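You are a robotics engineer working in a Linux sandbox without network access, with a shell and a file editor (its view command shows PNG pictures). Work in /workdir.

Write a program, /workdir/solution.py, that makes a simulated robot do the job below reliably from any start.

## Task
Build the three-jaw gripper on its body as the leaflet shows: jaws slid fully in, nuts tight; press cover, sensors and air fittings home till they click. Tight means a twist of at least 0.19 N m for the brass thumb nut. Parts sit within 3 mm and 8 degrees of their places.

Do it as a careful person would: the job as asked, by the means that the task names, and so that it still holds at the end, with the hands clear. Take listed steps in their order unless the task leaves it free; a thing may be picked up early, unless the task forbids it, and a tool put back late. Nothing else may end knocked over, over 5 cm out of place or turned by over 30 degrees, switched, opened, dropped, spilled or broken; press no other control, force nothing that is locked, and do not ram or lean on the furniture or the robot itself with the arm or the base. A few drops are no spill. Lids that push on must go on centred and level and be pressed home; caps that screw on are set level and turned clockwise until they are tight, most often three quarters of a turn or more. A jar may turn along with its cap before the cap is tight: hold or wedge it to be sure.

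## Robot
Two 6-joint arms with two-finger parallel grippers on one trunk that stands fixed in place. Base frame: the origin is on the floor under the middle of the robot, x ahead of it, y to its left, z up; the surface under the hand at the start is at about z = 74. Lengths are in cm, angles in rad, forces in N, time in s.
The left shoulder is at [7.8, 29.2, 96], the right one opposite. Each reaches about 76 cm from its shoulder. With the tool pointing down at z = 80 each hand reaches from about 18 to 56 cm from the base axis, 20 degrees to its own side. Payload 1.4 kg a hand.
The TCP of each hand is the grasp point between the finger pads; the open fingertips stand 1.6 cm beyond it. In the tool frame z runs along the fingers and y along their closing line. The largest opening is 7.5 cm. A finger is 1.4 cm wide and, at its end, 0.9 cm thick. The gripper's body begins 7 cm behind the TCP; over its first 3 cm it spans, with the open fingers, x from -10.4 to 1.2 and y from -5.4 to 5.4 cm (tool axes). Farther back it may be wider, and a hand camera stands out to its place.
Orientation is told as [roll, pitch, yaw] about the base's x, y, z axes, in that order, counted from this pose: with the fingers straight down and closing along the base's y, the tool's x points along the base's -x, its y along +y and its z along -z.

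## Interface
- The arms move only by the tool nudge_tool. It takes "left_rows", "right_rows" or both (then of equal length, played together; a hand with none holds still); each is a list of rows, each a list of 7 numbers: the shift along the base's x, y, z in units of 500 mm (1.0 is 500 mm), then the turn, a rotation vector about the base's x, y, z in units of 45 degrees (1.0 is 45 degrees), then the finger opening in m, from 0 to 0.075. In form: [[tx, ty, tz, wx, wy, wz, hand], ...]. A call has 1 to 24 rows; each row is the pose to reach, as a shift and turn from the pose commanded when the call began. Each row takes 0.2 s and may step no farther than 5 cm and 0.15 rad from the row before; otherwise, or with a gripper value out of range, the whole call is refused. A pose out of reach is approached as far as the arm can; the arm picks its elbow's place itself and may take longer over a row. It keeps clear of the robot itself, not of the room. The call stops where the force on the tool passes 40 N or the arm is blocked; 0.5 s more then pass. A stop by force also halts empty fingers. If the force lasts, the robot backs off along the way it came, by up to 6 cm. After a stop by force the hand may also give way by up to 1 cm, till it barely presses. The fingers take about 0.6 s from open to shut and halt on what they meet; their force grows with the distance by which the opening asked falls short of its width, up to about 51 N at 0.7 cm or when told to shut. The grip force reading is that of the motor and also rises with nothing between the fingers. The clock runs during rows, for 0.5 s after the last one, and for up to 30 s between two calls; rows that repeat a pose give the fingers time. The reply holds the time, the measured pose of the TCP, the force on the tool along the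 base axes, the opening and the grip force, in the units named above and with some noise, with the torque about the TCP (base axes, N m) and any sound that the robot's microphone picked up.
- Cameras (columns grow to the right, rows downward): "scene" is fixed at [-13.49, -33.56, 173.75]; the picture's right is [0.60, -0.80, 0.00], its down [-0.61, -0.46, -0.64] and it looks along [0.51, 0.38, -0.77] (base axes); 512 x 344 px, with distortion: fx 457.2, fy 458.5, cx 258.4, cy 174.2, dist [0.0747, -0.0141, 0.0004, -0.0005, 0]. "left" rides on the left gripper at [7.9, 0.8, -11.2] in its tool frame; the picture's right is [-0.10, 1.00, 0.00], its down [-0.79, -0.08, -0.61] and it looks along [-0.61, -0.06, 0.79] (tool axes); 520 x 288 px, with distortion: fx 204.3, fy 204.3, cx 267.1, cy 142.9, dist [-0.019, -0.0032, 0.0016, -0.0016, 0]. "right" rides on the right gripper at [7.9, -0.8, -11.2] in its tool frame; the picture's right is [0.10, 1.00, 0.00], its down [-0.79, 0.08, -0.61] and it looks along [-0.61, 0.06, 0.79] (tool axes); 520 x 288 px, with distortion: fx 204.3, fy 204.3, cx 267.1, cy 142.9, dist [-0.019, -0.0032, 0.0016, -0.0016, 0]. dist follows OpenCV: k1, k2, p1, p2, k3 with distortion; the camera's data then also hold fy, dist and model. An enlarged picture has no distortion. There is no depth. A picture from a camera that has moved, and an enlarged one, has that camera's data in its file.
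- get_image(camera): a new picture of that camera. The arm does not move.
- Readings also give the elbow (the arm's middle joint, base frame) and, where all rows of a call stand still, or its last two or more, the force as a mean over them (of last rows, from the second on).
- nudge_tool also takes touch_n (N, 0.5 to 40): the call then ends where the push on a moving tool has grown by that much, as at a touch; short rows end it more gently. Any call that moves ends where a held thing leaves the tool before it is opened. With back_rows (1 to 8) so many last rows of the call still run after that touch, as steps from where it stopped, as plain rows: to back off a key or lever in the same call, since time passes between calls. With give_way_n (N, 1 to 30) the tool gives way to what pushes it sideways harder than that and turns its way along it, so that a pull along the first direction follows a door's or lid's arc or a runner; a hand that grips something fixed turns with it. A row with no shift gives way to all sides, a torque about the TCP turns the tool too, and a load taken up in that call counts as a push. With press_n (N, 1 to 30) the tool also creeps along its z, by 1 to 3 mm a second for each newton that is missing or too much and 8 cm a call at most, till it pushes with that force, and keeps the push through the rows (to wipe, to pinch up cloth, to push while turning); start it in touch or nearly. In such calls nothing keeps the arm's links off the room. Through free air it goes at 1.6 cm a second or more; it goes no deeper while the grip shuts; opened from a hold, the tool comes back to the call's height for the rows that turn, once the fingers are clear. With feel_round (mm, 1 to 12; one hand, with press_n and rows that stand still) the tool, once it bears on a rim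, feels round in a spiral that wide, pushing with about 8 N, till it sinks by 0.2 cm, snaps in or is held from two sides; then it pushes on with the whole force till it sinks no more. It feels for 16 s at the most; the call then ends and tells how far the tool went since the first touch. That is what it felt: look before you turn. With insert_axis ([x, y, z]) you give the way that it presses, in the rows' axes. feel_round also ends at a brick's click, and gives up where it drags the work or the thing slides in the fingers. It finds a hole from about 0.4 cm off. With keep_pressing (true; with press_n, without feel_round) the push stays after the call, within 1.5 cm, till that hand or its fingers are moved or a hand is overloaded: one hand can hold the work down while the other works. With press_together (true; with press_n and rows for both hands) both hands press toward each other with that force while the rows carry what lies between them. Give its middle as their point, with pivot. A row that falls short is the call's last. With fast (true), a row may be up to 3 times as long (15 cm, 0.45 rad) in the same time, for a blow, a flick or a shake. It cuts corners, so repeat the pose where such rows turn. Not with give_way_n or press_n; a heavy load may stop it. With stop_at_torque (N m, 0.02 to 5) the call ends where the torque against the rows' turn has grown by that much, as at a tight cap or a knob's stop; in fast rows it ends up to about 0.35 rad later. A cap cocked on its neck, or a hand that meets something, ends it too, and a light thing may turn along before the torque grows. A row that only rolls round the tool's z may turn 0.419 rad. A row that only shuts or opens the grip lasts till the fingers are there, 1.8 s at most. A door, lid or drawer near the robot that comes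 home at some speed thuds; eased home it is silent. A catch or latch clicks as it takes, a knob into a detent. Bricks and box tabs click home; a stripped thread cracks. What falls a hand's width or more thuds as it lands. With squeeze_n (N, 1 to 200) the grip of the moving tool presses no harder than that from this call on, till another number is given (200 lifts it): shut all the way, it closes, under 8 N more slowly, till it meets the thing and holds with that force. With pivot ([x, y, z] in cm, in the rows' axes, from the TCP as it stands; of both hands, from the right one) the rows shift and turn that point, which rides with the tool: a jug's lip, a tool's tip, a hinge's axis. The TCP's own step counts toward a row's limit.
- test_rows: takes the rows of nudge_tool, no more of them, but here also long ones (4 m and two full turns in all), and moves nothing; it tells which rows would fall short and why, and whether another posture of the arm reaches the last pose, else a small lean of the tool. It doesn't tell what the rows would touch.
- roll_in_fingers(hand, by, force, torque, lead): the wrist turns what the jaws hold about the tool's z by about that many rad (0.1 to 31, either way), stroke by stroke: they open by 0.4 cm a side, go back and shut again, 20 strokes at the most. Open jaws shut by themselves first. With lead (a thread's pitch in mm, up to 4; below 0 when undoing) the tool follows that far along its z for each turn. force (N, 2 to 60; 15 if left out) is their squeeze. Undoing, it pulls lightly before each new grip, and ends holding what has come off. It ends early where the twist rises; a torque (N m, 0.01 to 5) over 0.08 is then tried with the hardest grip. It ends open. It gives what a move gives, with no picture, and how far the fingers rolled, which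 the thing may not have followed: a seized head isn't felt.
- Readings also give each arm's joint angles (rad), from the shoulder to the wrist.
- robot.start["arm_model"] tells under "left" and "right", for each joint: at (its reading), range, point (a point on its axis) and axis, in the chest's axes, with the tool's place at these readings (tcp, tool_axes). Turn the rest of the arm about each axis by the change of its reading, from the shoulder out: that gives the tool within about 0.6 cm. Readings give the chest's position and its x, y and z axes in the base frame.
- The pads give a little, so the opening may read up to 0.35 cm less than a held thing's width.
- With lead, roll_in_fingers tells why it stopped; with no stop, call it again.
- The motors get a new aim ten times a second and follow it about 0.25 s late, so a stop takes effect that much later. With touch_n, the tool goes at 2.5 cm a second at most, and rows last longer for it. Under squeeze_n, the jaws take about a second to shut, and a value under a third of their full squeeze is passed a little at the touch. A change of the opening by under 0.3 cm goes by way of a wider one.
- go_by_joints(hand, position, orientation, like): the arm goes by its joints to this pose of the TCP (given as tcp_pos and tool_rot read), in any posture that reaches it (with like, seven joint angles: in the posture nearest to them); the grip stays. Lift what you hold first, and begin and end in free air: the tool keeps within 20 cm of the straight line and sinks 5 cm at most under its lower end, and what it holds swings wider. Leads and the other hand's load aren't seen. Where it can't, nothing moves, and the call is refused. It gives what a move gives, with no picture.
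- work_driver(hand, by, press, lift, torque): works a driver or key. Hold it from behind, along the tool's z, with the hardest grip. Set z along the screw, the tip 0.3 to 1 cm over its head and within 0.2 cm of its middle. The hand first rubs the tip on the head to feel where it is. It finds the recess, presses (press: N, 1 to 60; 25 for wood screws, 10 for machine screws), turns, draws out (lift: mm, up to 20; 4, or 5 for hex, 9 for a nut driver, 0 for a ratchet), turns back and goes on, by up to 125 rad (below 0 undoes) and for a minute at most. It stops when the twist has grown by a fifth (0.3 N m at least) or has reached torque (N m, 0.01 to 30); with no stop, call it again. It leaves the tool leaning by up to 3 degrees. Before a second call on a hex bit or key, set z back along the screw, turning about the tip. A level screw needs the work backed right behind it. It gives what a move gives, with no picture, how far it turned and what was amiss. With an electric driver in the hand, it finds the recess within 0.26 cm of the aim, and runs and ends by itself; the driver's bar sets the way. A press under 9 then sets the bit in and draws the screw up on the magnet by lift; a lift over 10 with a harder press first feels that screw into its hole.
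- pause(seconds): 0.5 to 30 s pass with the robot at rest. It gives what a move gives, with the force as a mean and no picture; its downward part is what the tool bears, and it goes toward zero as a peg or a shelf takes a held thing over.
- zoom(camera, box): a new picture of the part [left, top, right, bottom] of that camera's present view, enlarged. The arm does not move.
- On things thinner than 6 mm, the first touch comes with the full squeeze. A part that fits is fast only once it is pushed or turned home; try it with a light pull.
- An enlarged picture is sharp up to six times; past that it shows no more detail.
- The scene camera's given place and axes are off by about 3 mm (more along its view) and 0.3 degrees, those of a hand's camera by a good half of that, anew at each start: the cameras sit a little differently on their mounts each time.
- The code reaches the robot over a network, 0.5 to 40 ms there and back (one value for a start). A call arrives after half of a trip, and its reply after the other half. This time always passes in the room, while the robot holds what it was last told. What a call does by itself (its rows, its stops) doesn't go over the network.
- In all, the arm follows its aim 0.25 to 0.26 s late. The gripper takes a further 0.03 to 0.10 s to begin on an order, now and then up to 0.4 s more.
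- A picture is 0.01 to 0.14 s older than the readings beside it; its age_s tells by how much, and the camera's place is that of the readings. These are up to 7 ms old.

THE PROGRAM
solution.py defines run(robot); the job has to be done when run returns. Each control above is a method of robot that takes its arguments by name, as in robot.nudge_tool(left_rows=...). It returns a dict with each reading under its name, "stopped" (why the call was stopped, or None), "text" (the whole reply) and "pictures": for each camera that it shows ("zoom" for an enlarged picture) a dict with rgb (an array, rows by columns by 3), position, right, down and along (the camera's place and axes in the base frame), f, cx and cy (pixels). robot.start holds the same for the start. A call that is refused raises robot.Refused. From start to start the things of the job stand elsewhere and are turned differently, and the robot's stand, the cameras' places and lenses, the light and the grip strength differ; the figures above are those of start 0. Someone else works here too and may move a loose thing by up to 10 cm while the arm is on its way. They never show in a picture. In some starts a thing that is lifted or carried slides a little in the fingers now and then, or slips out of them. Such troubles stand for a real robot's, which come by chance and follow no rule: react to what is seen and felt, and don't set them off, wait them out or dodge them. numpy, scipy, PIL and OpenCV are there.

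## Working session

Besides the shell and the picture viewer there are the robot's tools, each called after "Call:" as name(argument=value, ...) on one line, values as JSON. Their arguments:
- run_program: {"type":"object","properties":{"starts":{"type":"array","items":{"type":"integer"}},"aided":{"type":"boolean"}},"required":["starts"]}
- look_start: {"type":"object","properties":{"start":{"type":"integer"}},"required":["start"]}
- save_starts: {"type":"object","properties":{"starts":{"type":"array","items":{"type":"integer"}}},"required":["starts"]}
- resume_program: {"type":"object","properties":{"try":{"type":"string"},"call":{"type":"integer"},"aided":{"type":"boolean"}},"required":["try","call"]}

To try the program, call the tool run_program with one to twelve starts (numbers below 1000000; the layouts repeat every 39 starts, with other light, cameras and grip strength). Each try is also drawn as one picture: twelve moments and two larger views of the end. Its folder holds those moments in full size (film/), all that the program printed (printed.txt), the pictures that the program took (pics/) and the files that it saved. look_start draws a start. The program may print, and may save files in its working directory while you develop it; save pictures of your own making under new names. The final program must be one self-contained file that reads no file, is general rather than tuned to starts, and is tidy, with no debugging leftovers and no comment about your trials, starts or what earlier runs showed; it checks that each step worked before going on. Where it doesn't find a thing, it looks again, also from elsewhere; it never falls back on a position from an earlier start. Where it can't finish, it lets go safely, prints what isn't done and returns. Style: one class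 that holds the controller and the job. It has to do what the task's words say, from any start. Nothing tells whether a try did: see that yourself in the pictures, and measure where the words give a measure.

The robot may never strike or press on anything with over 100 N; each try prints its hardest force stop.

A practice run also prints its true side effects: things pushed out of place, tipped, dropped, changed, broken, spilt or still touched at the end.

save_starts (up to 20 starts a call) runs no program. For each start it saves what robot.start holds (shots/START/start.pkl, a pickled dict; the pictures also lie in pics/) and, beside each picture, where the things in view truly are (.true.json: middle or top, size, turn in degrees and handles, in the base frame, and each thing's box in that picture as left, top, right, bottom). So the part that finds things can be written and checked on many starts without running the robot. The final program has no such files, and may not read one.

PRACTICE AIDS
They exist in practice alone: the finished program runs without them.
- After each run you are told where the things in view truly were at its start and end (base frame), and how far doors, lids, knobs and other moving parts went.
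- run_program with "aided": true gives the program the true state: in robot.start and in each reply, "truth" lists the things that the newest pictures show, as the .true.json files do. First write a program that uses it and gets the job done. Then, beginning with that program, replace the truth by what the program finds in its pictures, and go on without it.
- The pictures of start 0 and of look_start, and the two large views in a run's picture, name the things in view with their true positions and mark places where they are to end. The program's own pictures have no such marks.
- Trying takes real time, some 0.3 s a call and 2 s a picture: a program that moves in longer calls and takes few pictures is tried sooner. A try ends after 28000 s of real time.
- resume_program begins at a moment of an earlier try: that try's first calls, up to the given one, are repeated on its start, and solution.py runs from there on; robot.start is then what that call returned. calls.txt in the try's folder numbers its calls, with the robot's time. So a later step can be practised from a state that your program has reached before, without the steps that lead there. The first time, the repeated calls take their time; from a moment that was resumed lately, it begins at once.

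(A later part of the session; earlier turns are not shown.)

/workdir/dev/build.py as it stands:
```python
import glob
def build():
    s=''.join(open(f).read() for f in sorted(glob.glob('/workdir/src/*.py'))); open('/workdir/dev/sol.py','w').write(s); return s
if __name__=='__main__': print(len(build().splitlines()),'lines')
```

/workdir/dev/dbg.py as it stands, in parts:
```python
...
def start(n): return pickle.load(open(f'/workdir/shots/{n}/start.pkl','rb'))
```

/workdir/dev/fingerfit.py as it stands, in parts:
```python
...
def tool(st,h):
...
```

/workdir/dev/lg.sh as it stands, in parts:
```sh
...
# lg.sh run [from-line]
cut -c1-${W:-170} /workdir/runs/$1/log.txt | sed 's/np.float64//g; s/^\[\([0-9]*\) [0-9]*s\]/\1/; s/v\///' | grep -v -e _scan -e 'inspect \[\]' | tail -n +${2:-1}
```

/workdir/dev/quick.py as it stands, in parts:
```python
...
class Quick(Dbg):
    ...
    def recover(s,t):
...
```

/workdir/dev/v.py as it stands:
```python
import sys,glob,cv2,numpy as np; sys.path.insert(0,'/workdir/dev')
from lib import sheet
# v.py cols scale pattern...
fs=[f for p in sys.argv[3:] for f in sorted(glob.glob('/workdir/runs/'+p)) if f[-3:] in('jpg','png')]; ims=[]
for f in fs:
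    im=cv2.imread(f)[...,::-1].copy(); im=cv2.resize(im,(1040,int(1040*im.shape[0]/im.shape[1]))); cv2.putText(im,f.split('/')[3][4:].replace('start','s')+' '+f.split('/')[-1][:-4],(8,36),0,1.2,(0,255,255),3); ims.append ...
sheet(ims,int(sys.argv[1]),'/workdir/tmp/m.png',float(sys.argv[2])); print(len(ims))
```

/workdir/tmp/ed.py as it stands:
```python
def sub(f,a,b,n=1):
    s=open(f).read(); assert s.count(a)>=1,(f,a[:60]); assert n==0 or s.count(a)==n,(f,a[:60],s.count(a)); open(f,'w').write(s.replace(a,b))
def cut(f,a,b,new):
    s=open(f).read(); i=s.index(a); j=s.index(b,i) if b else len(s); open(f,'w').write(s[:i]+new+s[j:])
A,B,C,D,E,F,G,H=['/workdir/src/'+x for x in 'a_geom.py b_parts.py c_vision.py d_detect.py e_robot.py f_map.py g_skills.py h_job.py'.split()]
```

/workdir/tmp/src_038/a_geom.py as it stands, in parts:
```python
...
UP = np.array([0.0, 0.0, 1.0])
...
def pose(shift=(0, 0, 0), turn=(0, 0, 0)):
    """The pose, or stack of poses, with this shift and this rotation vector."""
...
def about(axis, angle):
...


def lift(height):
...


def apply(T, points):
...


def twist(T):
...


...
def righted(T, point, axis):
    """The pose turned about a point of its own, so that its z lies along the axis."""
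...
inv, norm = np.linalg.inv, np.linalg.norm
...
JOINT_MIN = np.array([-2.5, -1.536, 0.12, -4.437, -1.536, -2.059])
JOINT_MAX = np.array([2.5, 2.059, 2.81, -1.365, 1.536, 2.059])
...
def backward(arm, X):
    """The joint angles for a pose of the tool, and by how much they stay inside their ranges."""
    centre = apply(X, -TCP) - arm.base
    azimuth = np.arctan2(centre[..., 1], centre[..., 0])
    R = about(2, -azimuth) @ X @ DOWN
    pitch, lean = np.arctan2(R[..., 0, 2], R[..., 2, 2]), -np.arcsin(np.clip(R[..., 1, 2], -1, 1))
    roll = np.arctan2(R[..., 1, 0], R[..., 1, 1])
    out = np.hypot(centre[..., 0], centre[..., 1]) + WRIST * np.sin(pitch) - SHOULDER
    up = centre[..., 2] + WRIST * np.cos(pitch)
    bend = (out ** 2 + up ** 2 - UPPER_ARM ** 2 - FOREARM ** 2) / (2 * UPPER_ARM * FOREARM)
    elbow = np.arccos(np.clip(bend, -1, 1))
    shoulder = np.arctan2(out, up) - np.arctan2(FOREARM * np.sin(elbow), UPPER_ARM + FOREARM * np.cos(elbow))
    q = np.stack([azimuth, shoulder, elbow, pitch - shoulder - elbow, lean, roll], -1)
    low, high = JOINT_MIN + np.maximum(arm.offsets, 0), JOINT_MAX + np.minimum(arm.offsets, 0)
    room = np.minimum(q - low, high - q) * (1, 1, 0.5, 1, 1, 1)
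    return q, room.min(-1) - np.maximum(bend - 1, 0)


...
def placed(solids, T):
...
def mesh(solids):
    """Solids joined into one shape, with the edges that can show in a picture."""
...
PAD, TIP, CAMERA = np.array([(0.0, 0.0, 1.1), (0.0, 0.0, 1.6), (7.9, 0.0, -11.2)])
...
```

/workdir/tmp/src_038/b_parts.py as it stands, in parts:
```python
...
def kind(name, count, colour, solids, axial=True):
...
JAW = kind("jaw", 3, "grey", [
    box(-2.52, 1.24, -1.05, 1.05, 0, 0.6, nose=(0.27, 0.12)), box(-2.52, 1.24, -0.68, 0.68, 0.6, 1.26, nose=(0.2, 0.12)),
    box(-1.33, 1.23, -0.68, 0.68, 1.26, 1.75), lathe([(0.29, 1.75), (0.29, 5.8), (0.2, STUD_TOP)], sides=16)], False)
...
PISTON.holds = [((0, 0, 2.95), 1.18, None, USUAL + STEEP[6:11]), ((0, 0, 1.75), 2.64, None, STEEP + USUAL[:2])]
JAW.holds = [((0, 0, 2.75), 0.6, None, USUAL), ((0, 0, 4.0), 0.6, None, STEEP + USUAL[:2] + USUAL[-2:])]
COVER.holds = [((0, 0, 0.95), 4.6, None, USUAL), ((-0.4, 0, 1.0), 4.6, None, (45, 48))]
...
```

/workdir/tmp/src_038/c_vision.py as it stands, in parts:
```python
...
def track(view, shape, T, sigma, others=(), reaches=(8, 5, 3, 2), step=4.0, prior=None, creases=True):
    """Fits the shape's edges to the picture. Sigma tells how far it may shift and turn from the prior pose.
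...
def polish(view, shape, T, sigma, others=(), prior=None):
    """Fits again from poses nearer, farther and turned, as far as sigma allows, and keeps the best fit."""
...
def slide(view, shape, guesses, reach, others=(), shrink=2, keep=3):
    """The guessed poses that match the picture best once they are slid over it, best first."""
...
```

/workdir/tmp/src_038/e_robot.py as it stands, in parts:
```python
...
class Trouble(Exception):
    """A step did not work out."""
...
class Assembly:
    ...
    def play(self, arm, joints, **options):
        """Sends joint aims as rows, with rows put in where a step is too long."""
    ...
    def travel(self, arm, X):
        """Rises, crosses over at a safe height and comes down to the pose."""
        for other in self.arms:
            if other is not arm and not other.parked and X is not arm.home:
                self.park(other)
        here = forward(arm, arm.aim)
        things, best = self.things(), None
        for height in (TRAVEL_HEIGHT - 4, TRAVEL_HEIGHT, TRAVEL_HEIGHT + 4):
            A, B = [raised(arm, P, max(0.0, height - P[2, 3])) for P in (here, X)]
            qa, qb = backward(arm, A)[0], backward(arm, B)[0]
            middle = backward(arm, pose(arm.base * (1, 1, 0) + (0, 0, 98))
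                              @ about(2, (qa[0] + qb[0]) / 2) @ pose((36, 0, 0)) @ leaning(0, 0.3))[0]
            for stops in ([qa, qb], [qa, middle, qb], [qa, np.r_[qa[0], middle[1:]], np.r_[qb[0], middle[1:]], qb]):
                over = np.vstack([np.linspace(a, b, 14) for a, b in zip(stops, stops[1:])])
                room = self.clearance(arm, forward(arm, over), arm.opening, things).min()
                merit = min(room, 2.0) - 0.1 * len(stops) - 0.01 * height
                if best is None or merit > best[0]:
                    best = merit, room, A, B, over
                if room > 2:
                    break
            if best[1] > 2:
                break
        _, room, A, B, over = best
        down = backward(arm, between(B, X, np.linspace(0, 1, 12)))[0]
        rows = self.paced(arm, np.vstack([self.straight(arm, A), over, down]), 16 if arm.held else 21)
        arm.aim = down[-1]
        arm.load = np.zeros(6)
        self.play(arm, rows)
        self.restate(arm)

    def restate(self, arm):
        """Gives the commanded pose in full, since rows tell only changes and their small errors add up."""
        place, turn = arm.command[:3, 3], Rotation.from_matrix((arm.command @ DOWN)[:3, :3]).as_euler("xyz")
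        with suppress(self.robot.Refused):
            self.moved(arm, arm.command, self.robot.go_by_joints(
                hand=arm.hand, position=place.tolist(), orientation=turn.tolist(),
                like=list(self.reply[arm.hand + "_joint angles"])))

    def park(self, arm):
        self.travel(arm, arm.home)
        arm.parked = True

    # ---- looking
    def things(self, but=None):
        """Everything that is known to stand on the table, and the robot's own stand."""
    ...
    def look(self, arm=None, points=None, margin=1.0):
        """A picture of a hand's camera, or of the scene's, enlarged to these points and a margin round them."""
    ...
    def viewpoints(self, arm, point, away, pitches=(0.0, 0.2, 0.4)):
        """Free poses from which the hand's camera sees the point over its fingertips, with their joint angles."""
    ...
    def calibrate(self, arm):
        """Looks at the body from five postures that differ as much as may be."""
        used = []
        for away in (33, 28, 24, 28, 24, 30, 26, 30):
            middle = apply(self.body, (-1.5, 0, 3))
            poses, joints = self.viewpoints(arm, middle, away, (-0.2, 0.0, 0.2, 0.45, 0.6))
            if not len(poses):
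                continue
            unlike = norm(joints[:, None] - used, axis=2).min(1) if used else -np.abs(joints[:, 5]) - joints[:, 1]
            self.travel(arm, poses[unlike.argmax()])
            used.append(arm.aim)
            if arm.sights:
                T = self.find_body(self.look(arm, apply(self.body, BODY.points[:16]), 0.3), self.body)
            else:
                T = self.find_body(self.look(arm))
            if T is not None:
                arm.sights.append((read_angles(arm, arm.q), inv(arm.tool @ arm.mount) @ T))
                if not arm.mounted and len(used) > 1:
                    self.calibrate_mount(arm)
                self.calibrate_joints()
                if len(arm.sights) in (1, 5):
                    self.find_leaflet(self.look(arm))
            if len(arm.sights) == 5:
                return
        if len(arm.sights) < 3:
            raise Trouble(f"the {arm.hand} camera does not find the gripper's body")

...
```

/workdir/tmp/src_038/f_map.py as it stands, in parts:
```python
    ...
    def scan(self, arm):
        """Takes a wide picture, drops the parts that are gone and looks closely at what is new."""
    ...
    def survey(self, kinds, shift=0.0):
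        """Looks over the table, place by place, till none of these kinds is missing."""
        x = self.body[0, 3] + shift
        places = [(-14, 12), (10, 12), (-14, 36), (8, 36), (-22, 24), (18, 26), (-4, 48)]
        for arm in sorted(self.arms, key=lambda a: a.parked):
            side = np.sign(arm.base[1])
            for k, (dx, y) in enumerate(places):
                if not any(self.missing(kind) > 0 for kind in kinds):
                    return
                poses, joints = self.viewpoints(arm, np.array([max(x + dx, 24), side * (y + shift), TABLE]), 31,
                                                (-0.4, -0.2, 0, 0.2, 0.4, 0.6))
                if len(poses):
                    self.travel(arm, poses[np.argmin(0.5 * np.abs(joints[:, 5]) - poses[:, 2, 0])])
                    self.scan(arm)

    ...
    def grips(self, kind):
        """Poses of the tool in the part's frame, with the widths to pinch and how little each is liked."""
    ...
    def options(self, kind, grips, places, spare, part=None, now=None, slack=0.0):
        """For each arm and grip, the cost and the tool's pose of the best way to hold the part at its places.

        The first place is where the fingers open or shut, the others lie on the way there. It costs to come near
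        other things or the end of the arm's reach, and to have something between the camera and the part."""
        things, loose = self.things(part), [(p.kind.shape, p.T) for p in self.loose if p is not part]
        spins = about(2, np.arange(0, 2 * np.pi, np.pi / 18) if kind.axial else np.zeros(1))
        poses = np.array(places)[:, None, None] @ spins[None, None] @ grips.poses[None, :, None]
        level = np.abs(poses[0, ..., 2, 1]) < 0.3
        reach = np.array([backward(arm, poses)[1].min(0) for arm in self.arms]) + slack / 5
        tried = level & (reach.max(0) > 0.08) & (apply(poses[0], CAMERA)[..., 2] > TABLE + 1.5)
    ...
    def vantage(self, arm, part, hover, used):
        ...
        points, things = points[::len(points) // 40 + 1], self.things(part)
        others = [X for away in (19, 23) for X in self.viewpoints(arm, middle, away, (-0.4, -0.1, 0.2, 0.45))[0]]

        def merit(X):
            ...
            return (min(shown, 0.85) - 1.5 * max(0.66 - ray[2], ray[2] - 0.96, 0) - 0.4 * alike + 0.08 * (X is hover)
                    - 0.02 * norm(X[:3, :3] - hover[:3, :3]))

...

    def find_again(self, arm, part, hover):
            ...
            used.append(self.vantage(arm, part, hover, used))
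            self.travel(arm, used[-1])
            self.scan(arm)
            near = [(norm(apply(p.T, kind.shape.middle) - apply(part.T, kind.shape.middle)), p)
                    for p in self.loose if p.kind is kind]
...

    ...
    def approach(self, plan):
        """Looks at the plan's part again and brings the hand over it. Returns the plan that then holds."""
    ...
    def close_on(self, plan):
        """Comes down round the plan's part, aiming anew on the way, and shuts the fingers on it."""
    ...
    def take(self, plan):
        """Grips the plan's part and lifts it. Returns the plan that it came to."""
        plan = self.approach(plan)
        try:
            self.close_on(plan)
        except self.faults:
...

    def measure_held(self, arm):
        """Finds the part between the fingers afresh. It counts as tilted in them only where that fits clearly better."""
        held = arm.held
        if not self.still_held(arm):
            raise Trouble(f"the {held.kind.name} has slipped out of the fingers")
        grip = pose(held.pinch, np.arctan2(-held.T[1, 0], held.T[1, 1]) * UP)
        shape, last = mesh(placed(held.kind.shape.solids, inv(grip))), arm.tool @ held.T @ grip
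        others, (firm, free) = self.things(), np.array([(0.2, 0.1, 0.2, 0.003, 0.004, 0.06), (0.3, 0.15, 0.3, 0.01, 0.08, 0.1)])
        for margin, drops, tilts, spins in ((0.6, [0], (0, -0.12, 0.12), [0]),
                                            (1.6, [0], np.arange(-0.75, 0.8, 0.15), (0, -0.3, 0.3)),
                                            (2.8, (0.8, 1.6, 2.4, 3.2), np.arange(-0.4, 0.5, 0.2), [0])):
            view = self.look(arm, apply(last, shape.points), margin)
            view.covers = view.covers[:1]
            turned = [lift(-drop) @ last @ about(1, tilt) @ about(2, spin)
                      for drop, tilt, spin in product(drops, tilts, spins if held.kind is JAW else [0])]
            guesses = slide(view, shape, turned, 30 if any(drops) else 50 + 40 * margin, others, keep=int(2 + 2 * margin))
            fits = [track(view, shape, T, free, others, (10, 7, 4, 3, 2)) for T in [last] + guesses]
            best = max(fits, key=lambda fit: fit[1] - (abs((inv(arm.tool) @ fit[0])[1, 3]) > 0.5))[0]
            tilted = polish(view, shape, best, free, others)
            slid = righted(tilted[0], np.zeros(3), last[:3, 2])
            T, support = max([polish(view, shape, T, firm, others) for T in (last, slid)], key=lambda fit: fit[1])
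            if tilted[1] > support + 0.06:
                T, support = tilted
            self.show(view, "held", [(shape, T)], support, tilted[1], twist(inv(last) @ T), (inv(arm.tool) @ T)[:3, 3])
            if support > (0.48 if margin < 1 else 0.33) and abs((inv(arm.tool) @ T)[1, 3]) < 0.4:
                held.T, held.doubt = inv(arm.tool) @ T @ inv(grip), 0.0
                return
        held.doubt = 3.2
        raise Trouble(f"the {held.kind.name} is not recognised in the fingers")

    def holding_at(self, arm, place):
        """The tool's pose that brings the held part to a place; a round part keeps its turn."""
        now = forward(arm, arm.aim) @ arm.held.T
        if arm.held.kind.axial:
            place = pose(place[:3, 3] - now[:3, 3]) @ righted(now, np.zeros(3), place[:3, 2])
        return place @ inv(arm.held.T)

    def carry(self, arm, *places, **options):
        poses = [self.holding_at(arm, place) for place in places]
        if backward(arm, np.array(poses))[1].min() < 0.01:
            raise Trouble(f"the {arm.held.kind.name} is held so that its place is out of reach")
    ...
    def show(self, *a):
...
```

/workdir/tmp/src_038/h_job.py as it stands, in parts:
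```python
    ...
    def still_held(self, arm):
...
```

```bash
cd /workdir; grep -v -e inspect -e scan runs/038_start55/log.txt | sed -n '/^\[9[2-9][0-9] /,/^\[110[0-9] /p' | cut -c1-150 | sed 's/np.float64//' | grep -v ' dip ' | head -90
```

```text
[921 1213s] v/367_held 0.746 0.741 [ 0.006  0.007  0.004  0.004 -0.001  0.049] [-0.076  0.007  0.996]
[921 1213s] bring 0.33 [31.12  -3.793 75.94 ]
[924 1218s] v/368_held 0.684 0.664 [-0.025 -0.004  0.017 -0.002  0.002  0.069] [-0.057  0.003  0.973]
[925 1218s] v/369_body 0.688 [-0.055  0.218  0.116  0.004 -0.002  0.001]
[927 1222s] v/370_held 0.734 0.728 [ 0.011  0.002 -0.008 -0.    -0.    -0.07 ] [-0.066  0.004  0.984]
[928 1222s] v/371_body 0.693 [ 0.053  0.121  0.139  0.004 -0.003 -0.004]
[930 1225s] probe [-0.149  0.048 -0.98 ]
[931 1226s] press 7 [-0.111  0.008  0.211]
[932 1227s] press 10 [-0.14   0.007  0.211]
[933 1228s] HEARD snap
[933 1228s] press 14 [-0.196  0.002 -0.204]
[937 1232s] v/372_body 0.674 [-0.016  0.244  0.2    0.007 -0.001 -0.   ]
[937 1232s] v/373_done fitting 0.809 [ 0.014 -0.009  0.019  0.003 -0.009 -0.   ]
[937 1232s] plan fitting ((2.703470039804645), 'right', array([ 18.544, -28.85 ,  73.985]), array([31.123, -6.393, 75.94 ]))
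[948 1242s] v/378_between 0.717 [-0.038  0.067 -0.001] [ 0.003  0.002 -0.013]
[950 1246s] reach [-0.004 -0.042 -0.037]
[951 1246s] v/379_between 0.692 [0.047 0.043 0.019] [-0.001  0.001  0.003]
[952 1247s] gripped fitting right 1.32 1.5 pitch -25.268
[954 1248s] v/380_held 0.687 0.683 [-0.001  0.006 -0.006  0.013 -0.001  0.091] [-0.017  0.006  1.035]
[954 1248s] bring 0.818 [31.123 -6.393 75.94 ]
[957 1254s] v/381_held 0.733 0.728 [-0.    -0.001 -0.088 -0.01   0.002  0.081] [-0.055  0.006  1.115]
[958 1254s] v/382_body 0.699 [-0.064  0.393  0.164  0.009  0.005  0.008]
[960 1258s] v/383_held 0.738 0.736 [ 0.     0.    -0.    -0.     0.     0.007] [-0.055  0.006  1.115]
[961 1258s] v/384_body 0.718 [0.03  0.266 0.181 0.009 0.004 0.005]
[963 1261s] probe [-0.062  0.378 -0.401]
[966 1267s] probe [ 0.015  0.195 -0.431]
[968 1271s] probe [-0.094  0.256 -0.477]
[973 1280s] v/385_held 0.731 0.73 [-0.001 -0.     0.005 -0.     0.     0.018] [-0.052  0.006  1.111]
[974 1280s] v/386_body 0.677 [-0.001  0.373  0.254  0.011  0.004  0.006]
[976 1284s] v/387_held 0.732 0.733 [-0.    -0.001  0.    -0.001 -0.     0.093] [-0.052  0.005  1.111]
[977 1284s] v/388_body 0.658 [0.011 0.3   0.177 0.011 0.004 0.005]
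[987 1308s] probe [-0.09   0.269 -0.447]
[992 1317s] v/389_held 0.732 0.72 [-0.     0.     0.    -0.    -0.     0.028] [-0.052  0.006  1.111]
[993 1317s] v/390_body 0.657 [0.122 0.24  0.203 0.014 0.005 0.002]
[995 1321s] v/391_held 0.74 0.734 [ 0.    -0.    -0.003 -0.001  0.     0.003] [-0.053  0.005  1.114]
[996 1321s] v/392_body 0.679 [0.033 0.255 0.192 0.009 0.004 0.004]
[998 1324s] probe [-0.001  0.151 -0.439]
[1005 1341s] probe [ 0.189  0.311 -0.331]
[1011 1352s] TROUBLE the fitting does not go in
[1011 1352s] bring 0.343 [38. 10. 74.]
[1012 1353s] SHORT , approached as far as the arm can: row 3 (row 3: joint 4 at its end (1 is at the shoulder); short by 0.9 cm and 0.0 rad
[1017 1356s] SHORT , approached as far as the arm can: row 2 (row 2: joint 4 at its end (1 is at the shoulder); short by 0.8 cm and 0.0 rad
[1017 1356s] TROUBLE in recovery the fitting is held so that its place is out of reach
[1017 1356s] bring 0.343 [38. 10. 74.]
[1018 1357s] SHORT , approached as far as the arm can: row 1 (row 1: joint 4 at its end (1 is at the shoulder); short by 3.4 cm and 0.017 r
[1023 1360s] SHORT , approached as far as the arm can: row 2 (row 2: joint 4 at its end (1 is at the shoulder); short by 1.5 cm and 0.0 rad
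[1023 1360s] TROUBLE in recovery the fitting is held so that its place is out of reach
[1023 1360s] bring 0.327 [30.748 11.608 74.177]
[1029 1371s] set down [-0.159 -0.124  0.294] [-1.7 -2.3  4. ]
[1032 1374s] plan fitting ((1.0124071836927095), 'right', array([30.748, 11.608, 74.177]), array([31.123, -6.393, 75.94 ]))
[1039 1383s] TROUBLE the fitting cannot be gripped as planned
[1043 1388s] plan fitting ((15.777029209858668), 'left', array([29.928, 11.683, 75.589]), array([47.414, 29.414, 74.853]))
[1055 1406s] v/407_between 0.866 [ 0.06   0.034 -0.008] [-0.002  0.001  0.002]
[1057 1410s] reach [-0.108  0.13  -0.102]
[1058 1410s] v/408_between 0.834 [-0.002  0.006  0.025] [-0.001  0.    -0.   ]
[1059 1412s] gripped fitting left 1.33 1.5 pitch -4.129
[1061 1413s] v/409_held 0.848 0.844 [ 0.005  0.001 -0.018 -0.003  0.001 -0.031] [-0.164  0.001  0.958]
[1061 1413s] bring 0.365 [47.414 29.414 74.853]
[1067 1423s] set down [-0.082 -0.011 -0.126] [ 0.7 -0.2  2.7]
[1068 1424s] set down [-0.077  0.035 -0.136] [ 0.8 -0.2  4.4]
[1071 1428s] plan fitting ((8.721697786069342), 'left', array([47.414, 29.414, 74.853]), array([46., 28., 75.]))
[1081 1437s] v/415_between 0.762 [-0.099  0.024 -0.069] [-0.003  0.001 -0.024]
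[1083 1441s] reach [-0.31   0.113  0.161]
[1084 1444s] reach [-0.288  0.09   0.167]
[1085 1447s] reach [-0.269  0.112  0.132]
[1086 1447s] v/416_between 0.786 [ 0.074  0.134 -0.002] [-0.003 -0.001  0.004]
[1087 1448s] gripped fitting left 1.35 1.5 pitch 46.75
[1089 1450s] v/417_held 0.757 0.761 [ 0.085  0.002 -0.181 -0.013  0.019 -0.021] [-0.265  0.002  1.451]
[1089 1450s] bring 0.247 [46. 28. 75.]
[1096 1464s] set down [-0.317  0.101 -0.573] [-1.2  1.   1.4]
[1097 1465s] set down [-0.358  0.086 -0.924] [-5.1  2.1  2.3]
[1098 1466s] set down [-0.153  0.068 -0.928] [0.5 0.3 1.7]
[1101 1469s] plan fitting ((0.727999896210258), 'left', array([46., 28., 74.]), array([31.123, -6.393, 75.94 ]))
```

```bash
cd /workdir; grep ' dip ' runs/038_start55/log.txt | sed -n '/^\[96[0-9] /,/^\[101[0-9] /p' | cut -c1-80 | head -16; python3 - <<'EOF'
import pickle,numpy as np
np.set_printoptions(precision=2,suppress=True,linewidth=150)
m,cal,body=pickle.load(open('/workdir/runs/038_start55/moves.pkl','rb'))
print(cal[1][2])
for h,q0,J,q,f,t,n in m:
    if n in (957,962,964,965,970,980,1000,1010,1011,1012,1013,1017): print(n,h,J[-1],q-J[-1],f)
EOF
grep -n -i "range" /workdir/start0/*.txt 2>/dev/null | head -3; python3 - <<'EOF'
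import pickle
s=pickle.load(open('/workdir/shots/0/start.pkl','rb'))
for j in s['arm_model']['right']['joints'] if 'joints' in s['arm_model']['right'] else [s['arm_model']['right']]: print(j)
EOF
```

```text
[962 1260s] dip (0, 0) [ 0.    -0.     0.03   0.077 -0.183]
[964 1264s] dip (0, 0) [-0.001  0.009  0.035  0.085 -0.195]
[965 1266s] dip (0, 0) [-0.001  0.009  0.054  0.062 -0.206]
[967 1270s] dip (0.15, 0) [-0.     0.011 -0.086 -0.001 -0.247]
[969 1274s] dip (-0.15, 0) [-0.001  0.014  0.108 -0.039 -0.13 ]
[970 1276s] dip (-0.15, 0) [-0.001  0.014 -0.054  0.217 -0.137]
[971 1279s] dip (-0.15, 0) [-0.001  0.014  0.075 -0.08  -0.073]
[978 1287s] dip (0, 0) [ 0.    -0.     0.086  0.036 -0.202]
[979 1289s] dip (0, 0) [ 0.    -0.    -0.028  0.147 -0.195]
[980 1292s] dip (0, 0) [ 0.    -0.     0.114 -0.054 -0.201]
[981 1294s] dip (0, 0.13) [-0.001  0.01  -0.068  0.091 -0.083]
[982 1297s] dip (0, 0.13) [-0.001  0.01   0.149  0.036 -0.198]
[983 1299s] dip (0, 0.13) [-0.001  0.01  -0.157 -0.059  0.06 ]
[984 1302s] dip (0, -0.13) [ 0.001 -0.011  0.027 -0.172 -0.151]
[985 1304s] dip (0, -0.13) [ 0.001 -0.011 -0.147  0.059 -0.192]
[986 1307s] dip (0, -0.13) [ 0.001 -0.011 -0.004 -0.063 -0.189]
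[-0.   -0.02  0.02  0.02  0.   -0.  ]
962 right [ 0.99  0.87  1.2  -1.72 -0.27  0.64] [ 0.   -0.02 -0.02  0.02  0.01 -0.  ] [-2.5 -2.3  5.3]
964 right [ 0.99  0.87  1.2  -1.72 -0.26  0.63] [ 0.   -0.02 -0.01  0.02 -0.   -0.  ] [0.4 1.1 5. ]
965 right [ 0.99  0.87  1.2  -1.72 -0.26  0.63] [ 0.   -0.03 -0.01  0.01 -0.   -0.  ] [0.1 0.3 3.5]
970 right [ 0.99  0.87  1.21 -1.72 -0.26  0.63] [-0.   -0.03 -0.01  0.02 -0.01  0.  ] [1.  0.6 4.3]
980 right [ 0.99  0.87  1.21 -1.72 -0.26  0.64] [ 0.   -0.02 -0.02  0.02 -0.   -0.  ] [-1.6 -0.2  4.6]
1000 right [ 0.99  0.87  1.2  -1.71 -0.26  0.63] [ 0.   -0.02 -0.01  0.02 -0.   -0.  ] [-0.2 -0.8  3.7]
1010 right [ 0.99  0.83  1.18 -1.64 -0.25  0.64] [ 0.   -0.01 -0.01 -0.   -0.   -0.  ] [-3.4 -6.8  1.6]
1011 right [ 0.99  0.79  1.15 -1.62 -0.25  0.63] [-0.01  0.02  0.01 -0.01 -0.    0.  ] [ 0.5  0.5 -3.1]
1012 right [ 1.14  0.94  0.92 -1.9  -0.44  1.71] [-0.16 -0.22  0.06  0.54  0.18 -1.07] [ 0.9 -2.2 -3.8]
1017 right [ 1.05  1.51  0.   -1.15 -0.25  0.57] [-0.05 -0.71  0.91 -0.21 -0.    0.06] [-2.8 -6.3  0.1]
{'at': [-0.41574, 0.09826, 0.0, 1.74393, 1.30219, 1.58493, -0.41172], 'range': [[-2.58309, 3.01942], [-1.53589, 2.05949], [0.0, 0.0], [0.03491, 3.05433], [-1.53589, 1.53589], [0.03491, 3.10669], [-2.05949, 2.05949]], 'point': [[6.0, -30.0, -4.09], [7.83, -30.81, 0.0], [7.83, -30.81, 0.0], [10.2, -31.85, 26.27], [33.27, -42.03, 25.48], [36.86, -43.62, 18.07], [33.22, -42.07, 14.55]], 'axis': [[0.0, 0.0, 1.0], [0.4038, 0.9148, 0.0], [0.0, 0.0, 0.0], [0.4038, 0.9148, 0.0], [0.4038, 0.9148, 0.0], [-0.9148, 0.4038, 0.0028], [-0.0083, -0.0117, -0.9999]], 'slides': [False, False, False, False, False, False, False], 'tcp': [28.71, -42.2, 1.49], 'tool_axes': [[-1.0, 0.004, 0.0082], [0.0039, 0.9999, -0.0118], [-0.0083, -0.0117, -0.9999]]}
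```

```bash
cd /workdir; python3 dev/v.py 2 0.8 '038_start55/v/383_*' '038_start55/v/384_*' '038_start55/v/387_*' '038_start55/v/388_*'
```

```text
4
```

View /workdir/tmp/m.png

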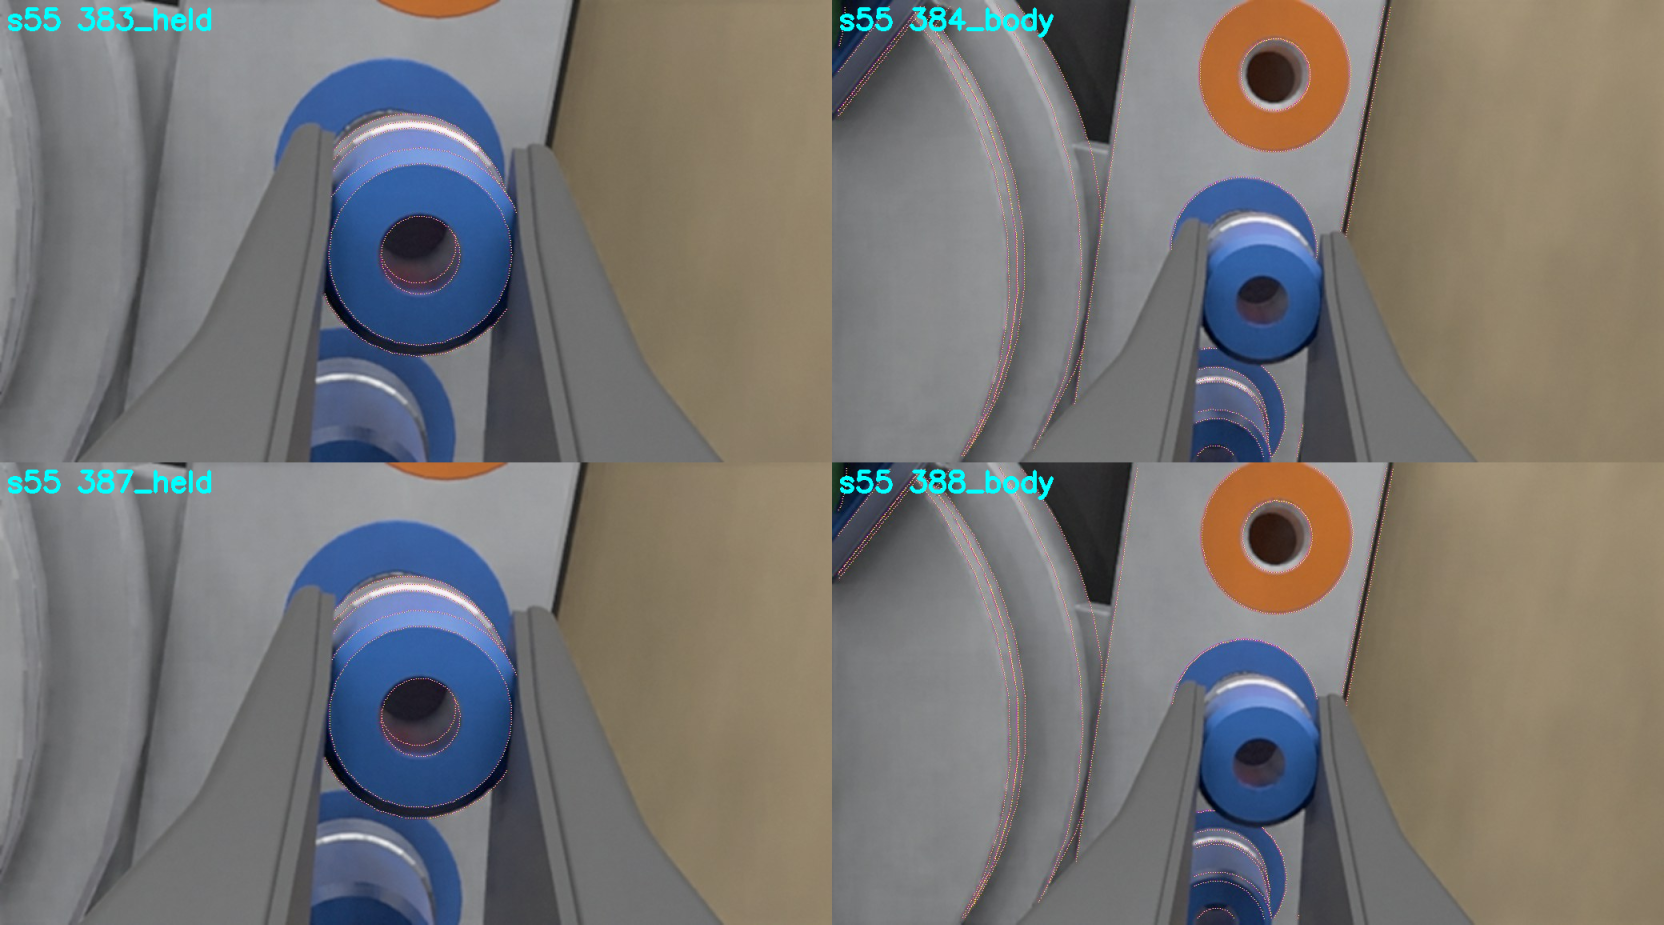

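```bash
cd /workdir/tmp; cat > p44.py <<'EOF'
from ed import *
sub(A,'''    low, high = JOINT_MIN + np.maximum(arm.offsets, 0), JOINT_MAX + np.minimum(arm.offsets, 0)
    room = np.minimum(q - low, high - q) * (1, 1, 0.5, 1, 1, 1)
    return q, room.min(-1) - np.maximum(bend - 1, 0)
''','''    low, high = JOINT_MIN + np.maximum(arm.offsets, 0), JOINT_MAX + np.minimum(arm.offsets, 0)
    room = np.minimum(q - low, high - q) * (1, 1, 0.5, 1, 1, 1)
    return np.clip(q, low + 0.02, high - 0.02), room.min(-1) - np.maximum(bend - 1, 0)
''')
sub(A,'''"""The joint angles for a pose of the tool, and by how much they stay inside their ranges."""''','''"""The joint angles for a pose of the tool, kept inside their ranges, and how much room the ranges leave."""''')
sub(E,'''        self.play(arm, rows)
        self.restate(arm)
''','''        self.play(arm, rows)
        self.restate(arm)
        if norm(arm.tool[:3, 3] - X[:3, 3]) > 3:
            arm.shunned.append(X)
            raise Trouble(f"the {arm.hand} arm does not get through")

    def visit(self, arm, X):
        """Travels to a viewpoint. Tells whether that worked."""
        try:
            self.travel(arm, X)
        except self.faults as trouble:
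            self.recover(trouble)
            return False
        return True
''')
sub(E,'''            self.travel(arm, poses[unlike.argmax()])
            used.append(arm.aim)
''','''            used.append(joints[unlike.argmax()])
            if not self.visit(arm, poses[unlike.argmax()]):
                continue
''')
sub(F,'''                if len(poses):
                    self.travel(arm, poses[np.argmin(0.5 * np.abs(joints[:, 5]) - poses[:, 2, 0])])
                    self.scan(arm)''','''                if len(poses) and self.visit(arm, poses[np.argmin(0.5 * np.abs(joints[:, 5]) - poses[:, 2, 0])]):
                    self.scan(arm)''')
sub(F,'''        others = [X for away in (19, 23) for X in self.viewpoints(arm, middle, away, (-0.4, -0.1, 0.2, 0.45))[0]]
''','''        others = [X for away, aside in ((19, 0), (23, 0), (23, 7 * np.sign(40 - middle[0])), (30, 0))
                  for X in self.viewpoints(arm, middle + (aside, 0, 0), away, (-0.4, -0.1, 0.2, 0.45))[0]]
''')
sub(F,'''                    - 0.02 * norm(X[:3, :3] - hover[:3, :3]))''','''                    - 0.02 * norm(X[:3, :3] - hover[:3, :3]) - 0.012 * max(norm(view.T[:3, 3] - middle) - 23, 0))''')
sub(F,'''            self.travel(arm, used[-1])
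            self.scan(arm)
''','''            if not self.visit(arm, used[-1]):
                continue
            self.scan(arm)
''')
sub(F,'''        plan = self.approach(plan)
        try:
            self.close_on(plan)''','''        try:
            plan = self.approach(plan)
            self.close_on(plan)''')
sub(F,'''        spins = about(2, np.arange(0, 2 * np.pi, np.pi / 18) if kind.axial else np.zeros(1))
''','''        spins = about(2, np.radians(np.arange(0, 360, 360 if not kind.axial else 10 if len(grips.poses) > 1 else 2)))
''')
sub(B,'JAW.holds = [((0, 0, 2.75)','JAW.holds = [((0, 0, 2.95)')
cut(F,'    def measure_held(self','    def holding_at(','''    def measure_held(self, arm):
        """Finds the part between the fingers afresh, searching more widely where it is not found as it was.

        It counts as tilted in them only where that fits clearly better."""
        held = arm.held
        if not self.still_held(arm):
            raise Trouble(f"the {held.kind.name} has slipped out of the fingers")
        grip = pose(held.pinch, np.arctan2(-held.T[1, 0], held.T[1, 1]) * UP)
        shape, last = mesh(placed(held.kind.shape.solids, inv(grip))), arm.tool @ held.T @ grip
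        firm, free = np.array([(0.2, 0.1, 0.2, 0.003, 0.004, 0.06), (0.3, 0.15, 0.3, 0.01, 0.08, 0.1)])
        others, found = self.things(), []

        def merit(fit):
            return fit[1] - (abs((inv(arm.tool) @ fit[0])[1, 3]) > 0.4)

        for margin, drops, tilts, spins in ((0.6, [0], (0, -0.12, 0.12), [0]),
                                            (1.6, [0], np.arange(-0.75, 0.8, 0.15), (0, -0.3, 0.3)),
                                            (2.8, (0.8, 1.6, 2.4, 3.2), np.arange(-0.4, 0.5, 0.2), [0])):
            view = self.look(arm, apply(last, shape.points), margin)
            view.covers = view.covers[:1]
            turned = [lift(-drop) @ last @ about(1, tilt) @ about(2, spin)
                      for drop, tilt, spin in product(drops, tilts, spins if held.kind is JAW else [0])]
            guesses = slide(view, shape, turned, 30 if any(drops) else 50 + 40 * margin, others, keep=int(2 + 2 * margin))
            fits = [track(view, shape, T, free, others, (10, 7, 4, 3, 2)) for T in [last] + guesses]
            tilted = polish(view, shape, max(fits, key=merit)[0], free, others)
            slid = righted(tilted[0], np.zeros(3), last[:3, 2])
            straight = max([polish(view, shape, T, firm, others) for T in (last, slid)], key=merit)
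            found.append(tilted if merit(tilted) > merit(straight) + 0.06 else straight)
            T, support = best = max(found, key=merit)
            self.show(view, "held", [(shape, found[-1][0])], found[-1][1], tilted[1], twist(inv(last) @ found[-1][0]), (inv(arm.tool) @ found[-1][0])[:3, 3])
            if merit(best) > (0.48 if norm(T[:3, 3] - last[:3, 3]) < 0.6 else 0.7):
                break
        if merit(best) < 0.33:
            held.doubt = 3.2
            raise Trouble(f"the {held.kind.name} is not recognised in the fingers")
        held.T = inv(arm.tool) @ T @ inv(grip)
        if norm(apply(held.T, held.pinch) - PAD) > 1.3:
            held.doubt = 0.8
            raise Trouble(f"the {held.kind.name} has slid in the fingers")

''')
EOF
python3 p44.py; cd ..; python3 dev/build.py; grep -n "backward(" src/*.py | cut -c1-170
```

```text
1980 lines
src/a_geom.py:113:def backward(arm, X):
src/e_robot.py:34:    return poses[np.argmax(backward(arm, poses)[0][:, 2] > 0.5)]
src/e_robot.py:71:            arm.q = true_angles(arm, backward(arm.nominal, arm.read)[0])
src/e_robot.py:126:        return np.vstack([backward(arm, between(A, B, np.linspace(0, 1, 12)))[0]
src/e_robot.py:163:        aim = true_angles(arm, backward(arm.nominal, arm.command)[0])
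src/e_robot.py:186:            qa, qb = backward(arm, A)[0], backward(arm, B)[0]
src/e_robot.py:187:            middle = backward(arm, pose(arm.base * (1, 1, 0) + (0, 0, 98))
src/e_robot.py:200:        down = backward(arm, between(B, X, np.linspace(0, 1, 12)))[0]
src/e_robot.py:265:        joints, room = backward(arm, poses)
src/f_map.py:106:        reach = np.array([backward(arm, poses)[1].min(0) for arm in self.arms]) + slack / 5
src/f_map.py:343:        if backward(arm, np.array(poses))[1].min() < 0.01:
src/g_skills.py:222:                free = np.cumprod(backward(arm, poses)[1] > 0.03).astype(bool)
src/g_skills.py:271:            free = (backward(arm, poses)[1].min(0) > 0.13) & (self.clearance(None, poses[1], 3.7, things) > 0.5)
```

```bash
cd /workdir; ls; wc -l src/*.py dev/sol.py; cat dev/build.py; cat tmp/ed.py
```

```text
dev
pics
runs
shots
solution.py
src
start0
tmp
   261 src/a_geom.py
    95 src/b_parts.py
   244 src/c_vision.py
    98 src/d_detect.py
   378 src/e_robot.py
   393 src/f_map.py
   353 src/g_skills.py
   158 src/h_job.py
  1980 dev/sol.py
  3960 total
import glob
def build():
    s=''.join(open(f).read() for f in sorted(glob.glob('/workdir/src/*.py'))); open('/workdir/dev/sol.py','w').write(s); return s
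if __name__=='__main__': print(len(build().splitlines()),'lines')
def sub(f,a,b,n=1):
    s=open(f).read(); assert s.count(a)>=1,(f,a[:60]); assert n==0 or s.count(a)==n,(f,a[:60],s.count(a)); open(f,'w').write(s.replace(a,b))
def cut(f,a,b,new):
    s=open(f).read(); i=s.index(a); j=s.index(b,i) if b else len(s); open(f,'w').write(s[:i]+new+s[j:])
A,B,C,D,E,F,G,H=['/workdir/src/'+x for x in 'a_geom.py b_parts.py c_vision.py d_detect.py e_robot.py f_map.py g_skills.py h_job.py'.split()]
```

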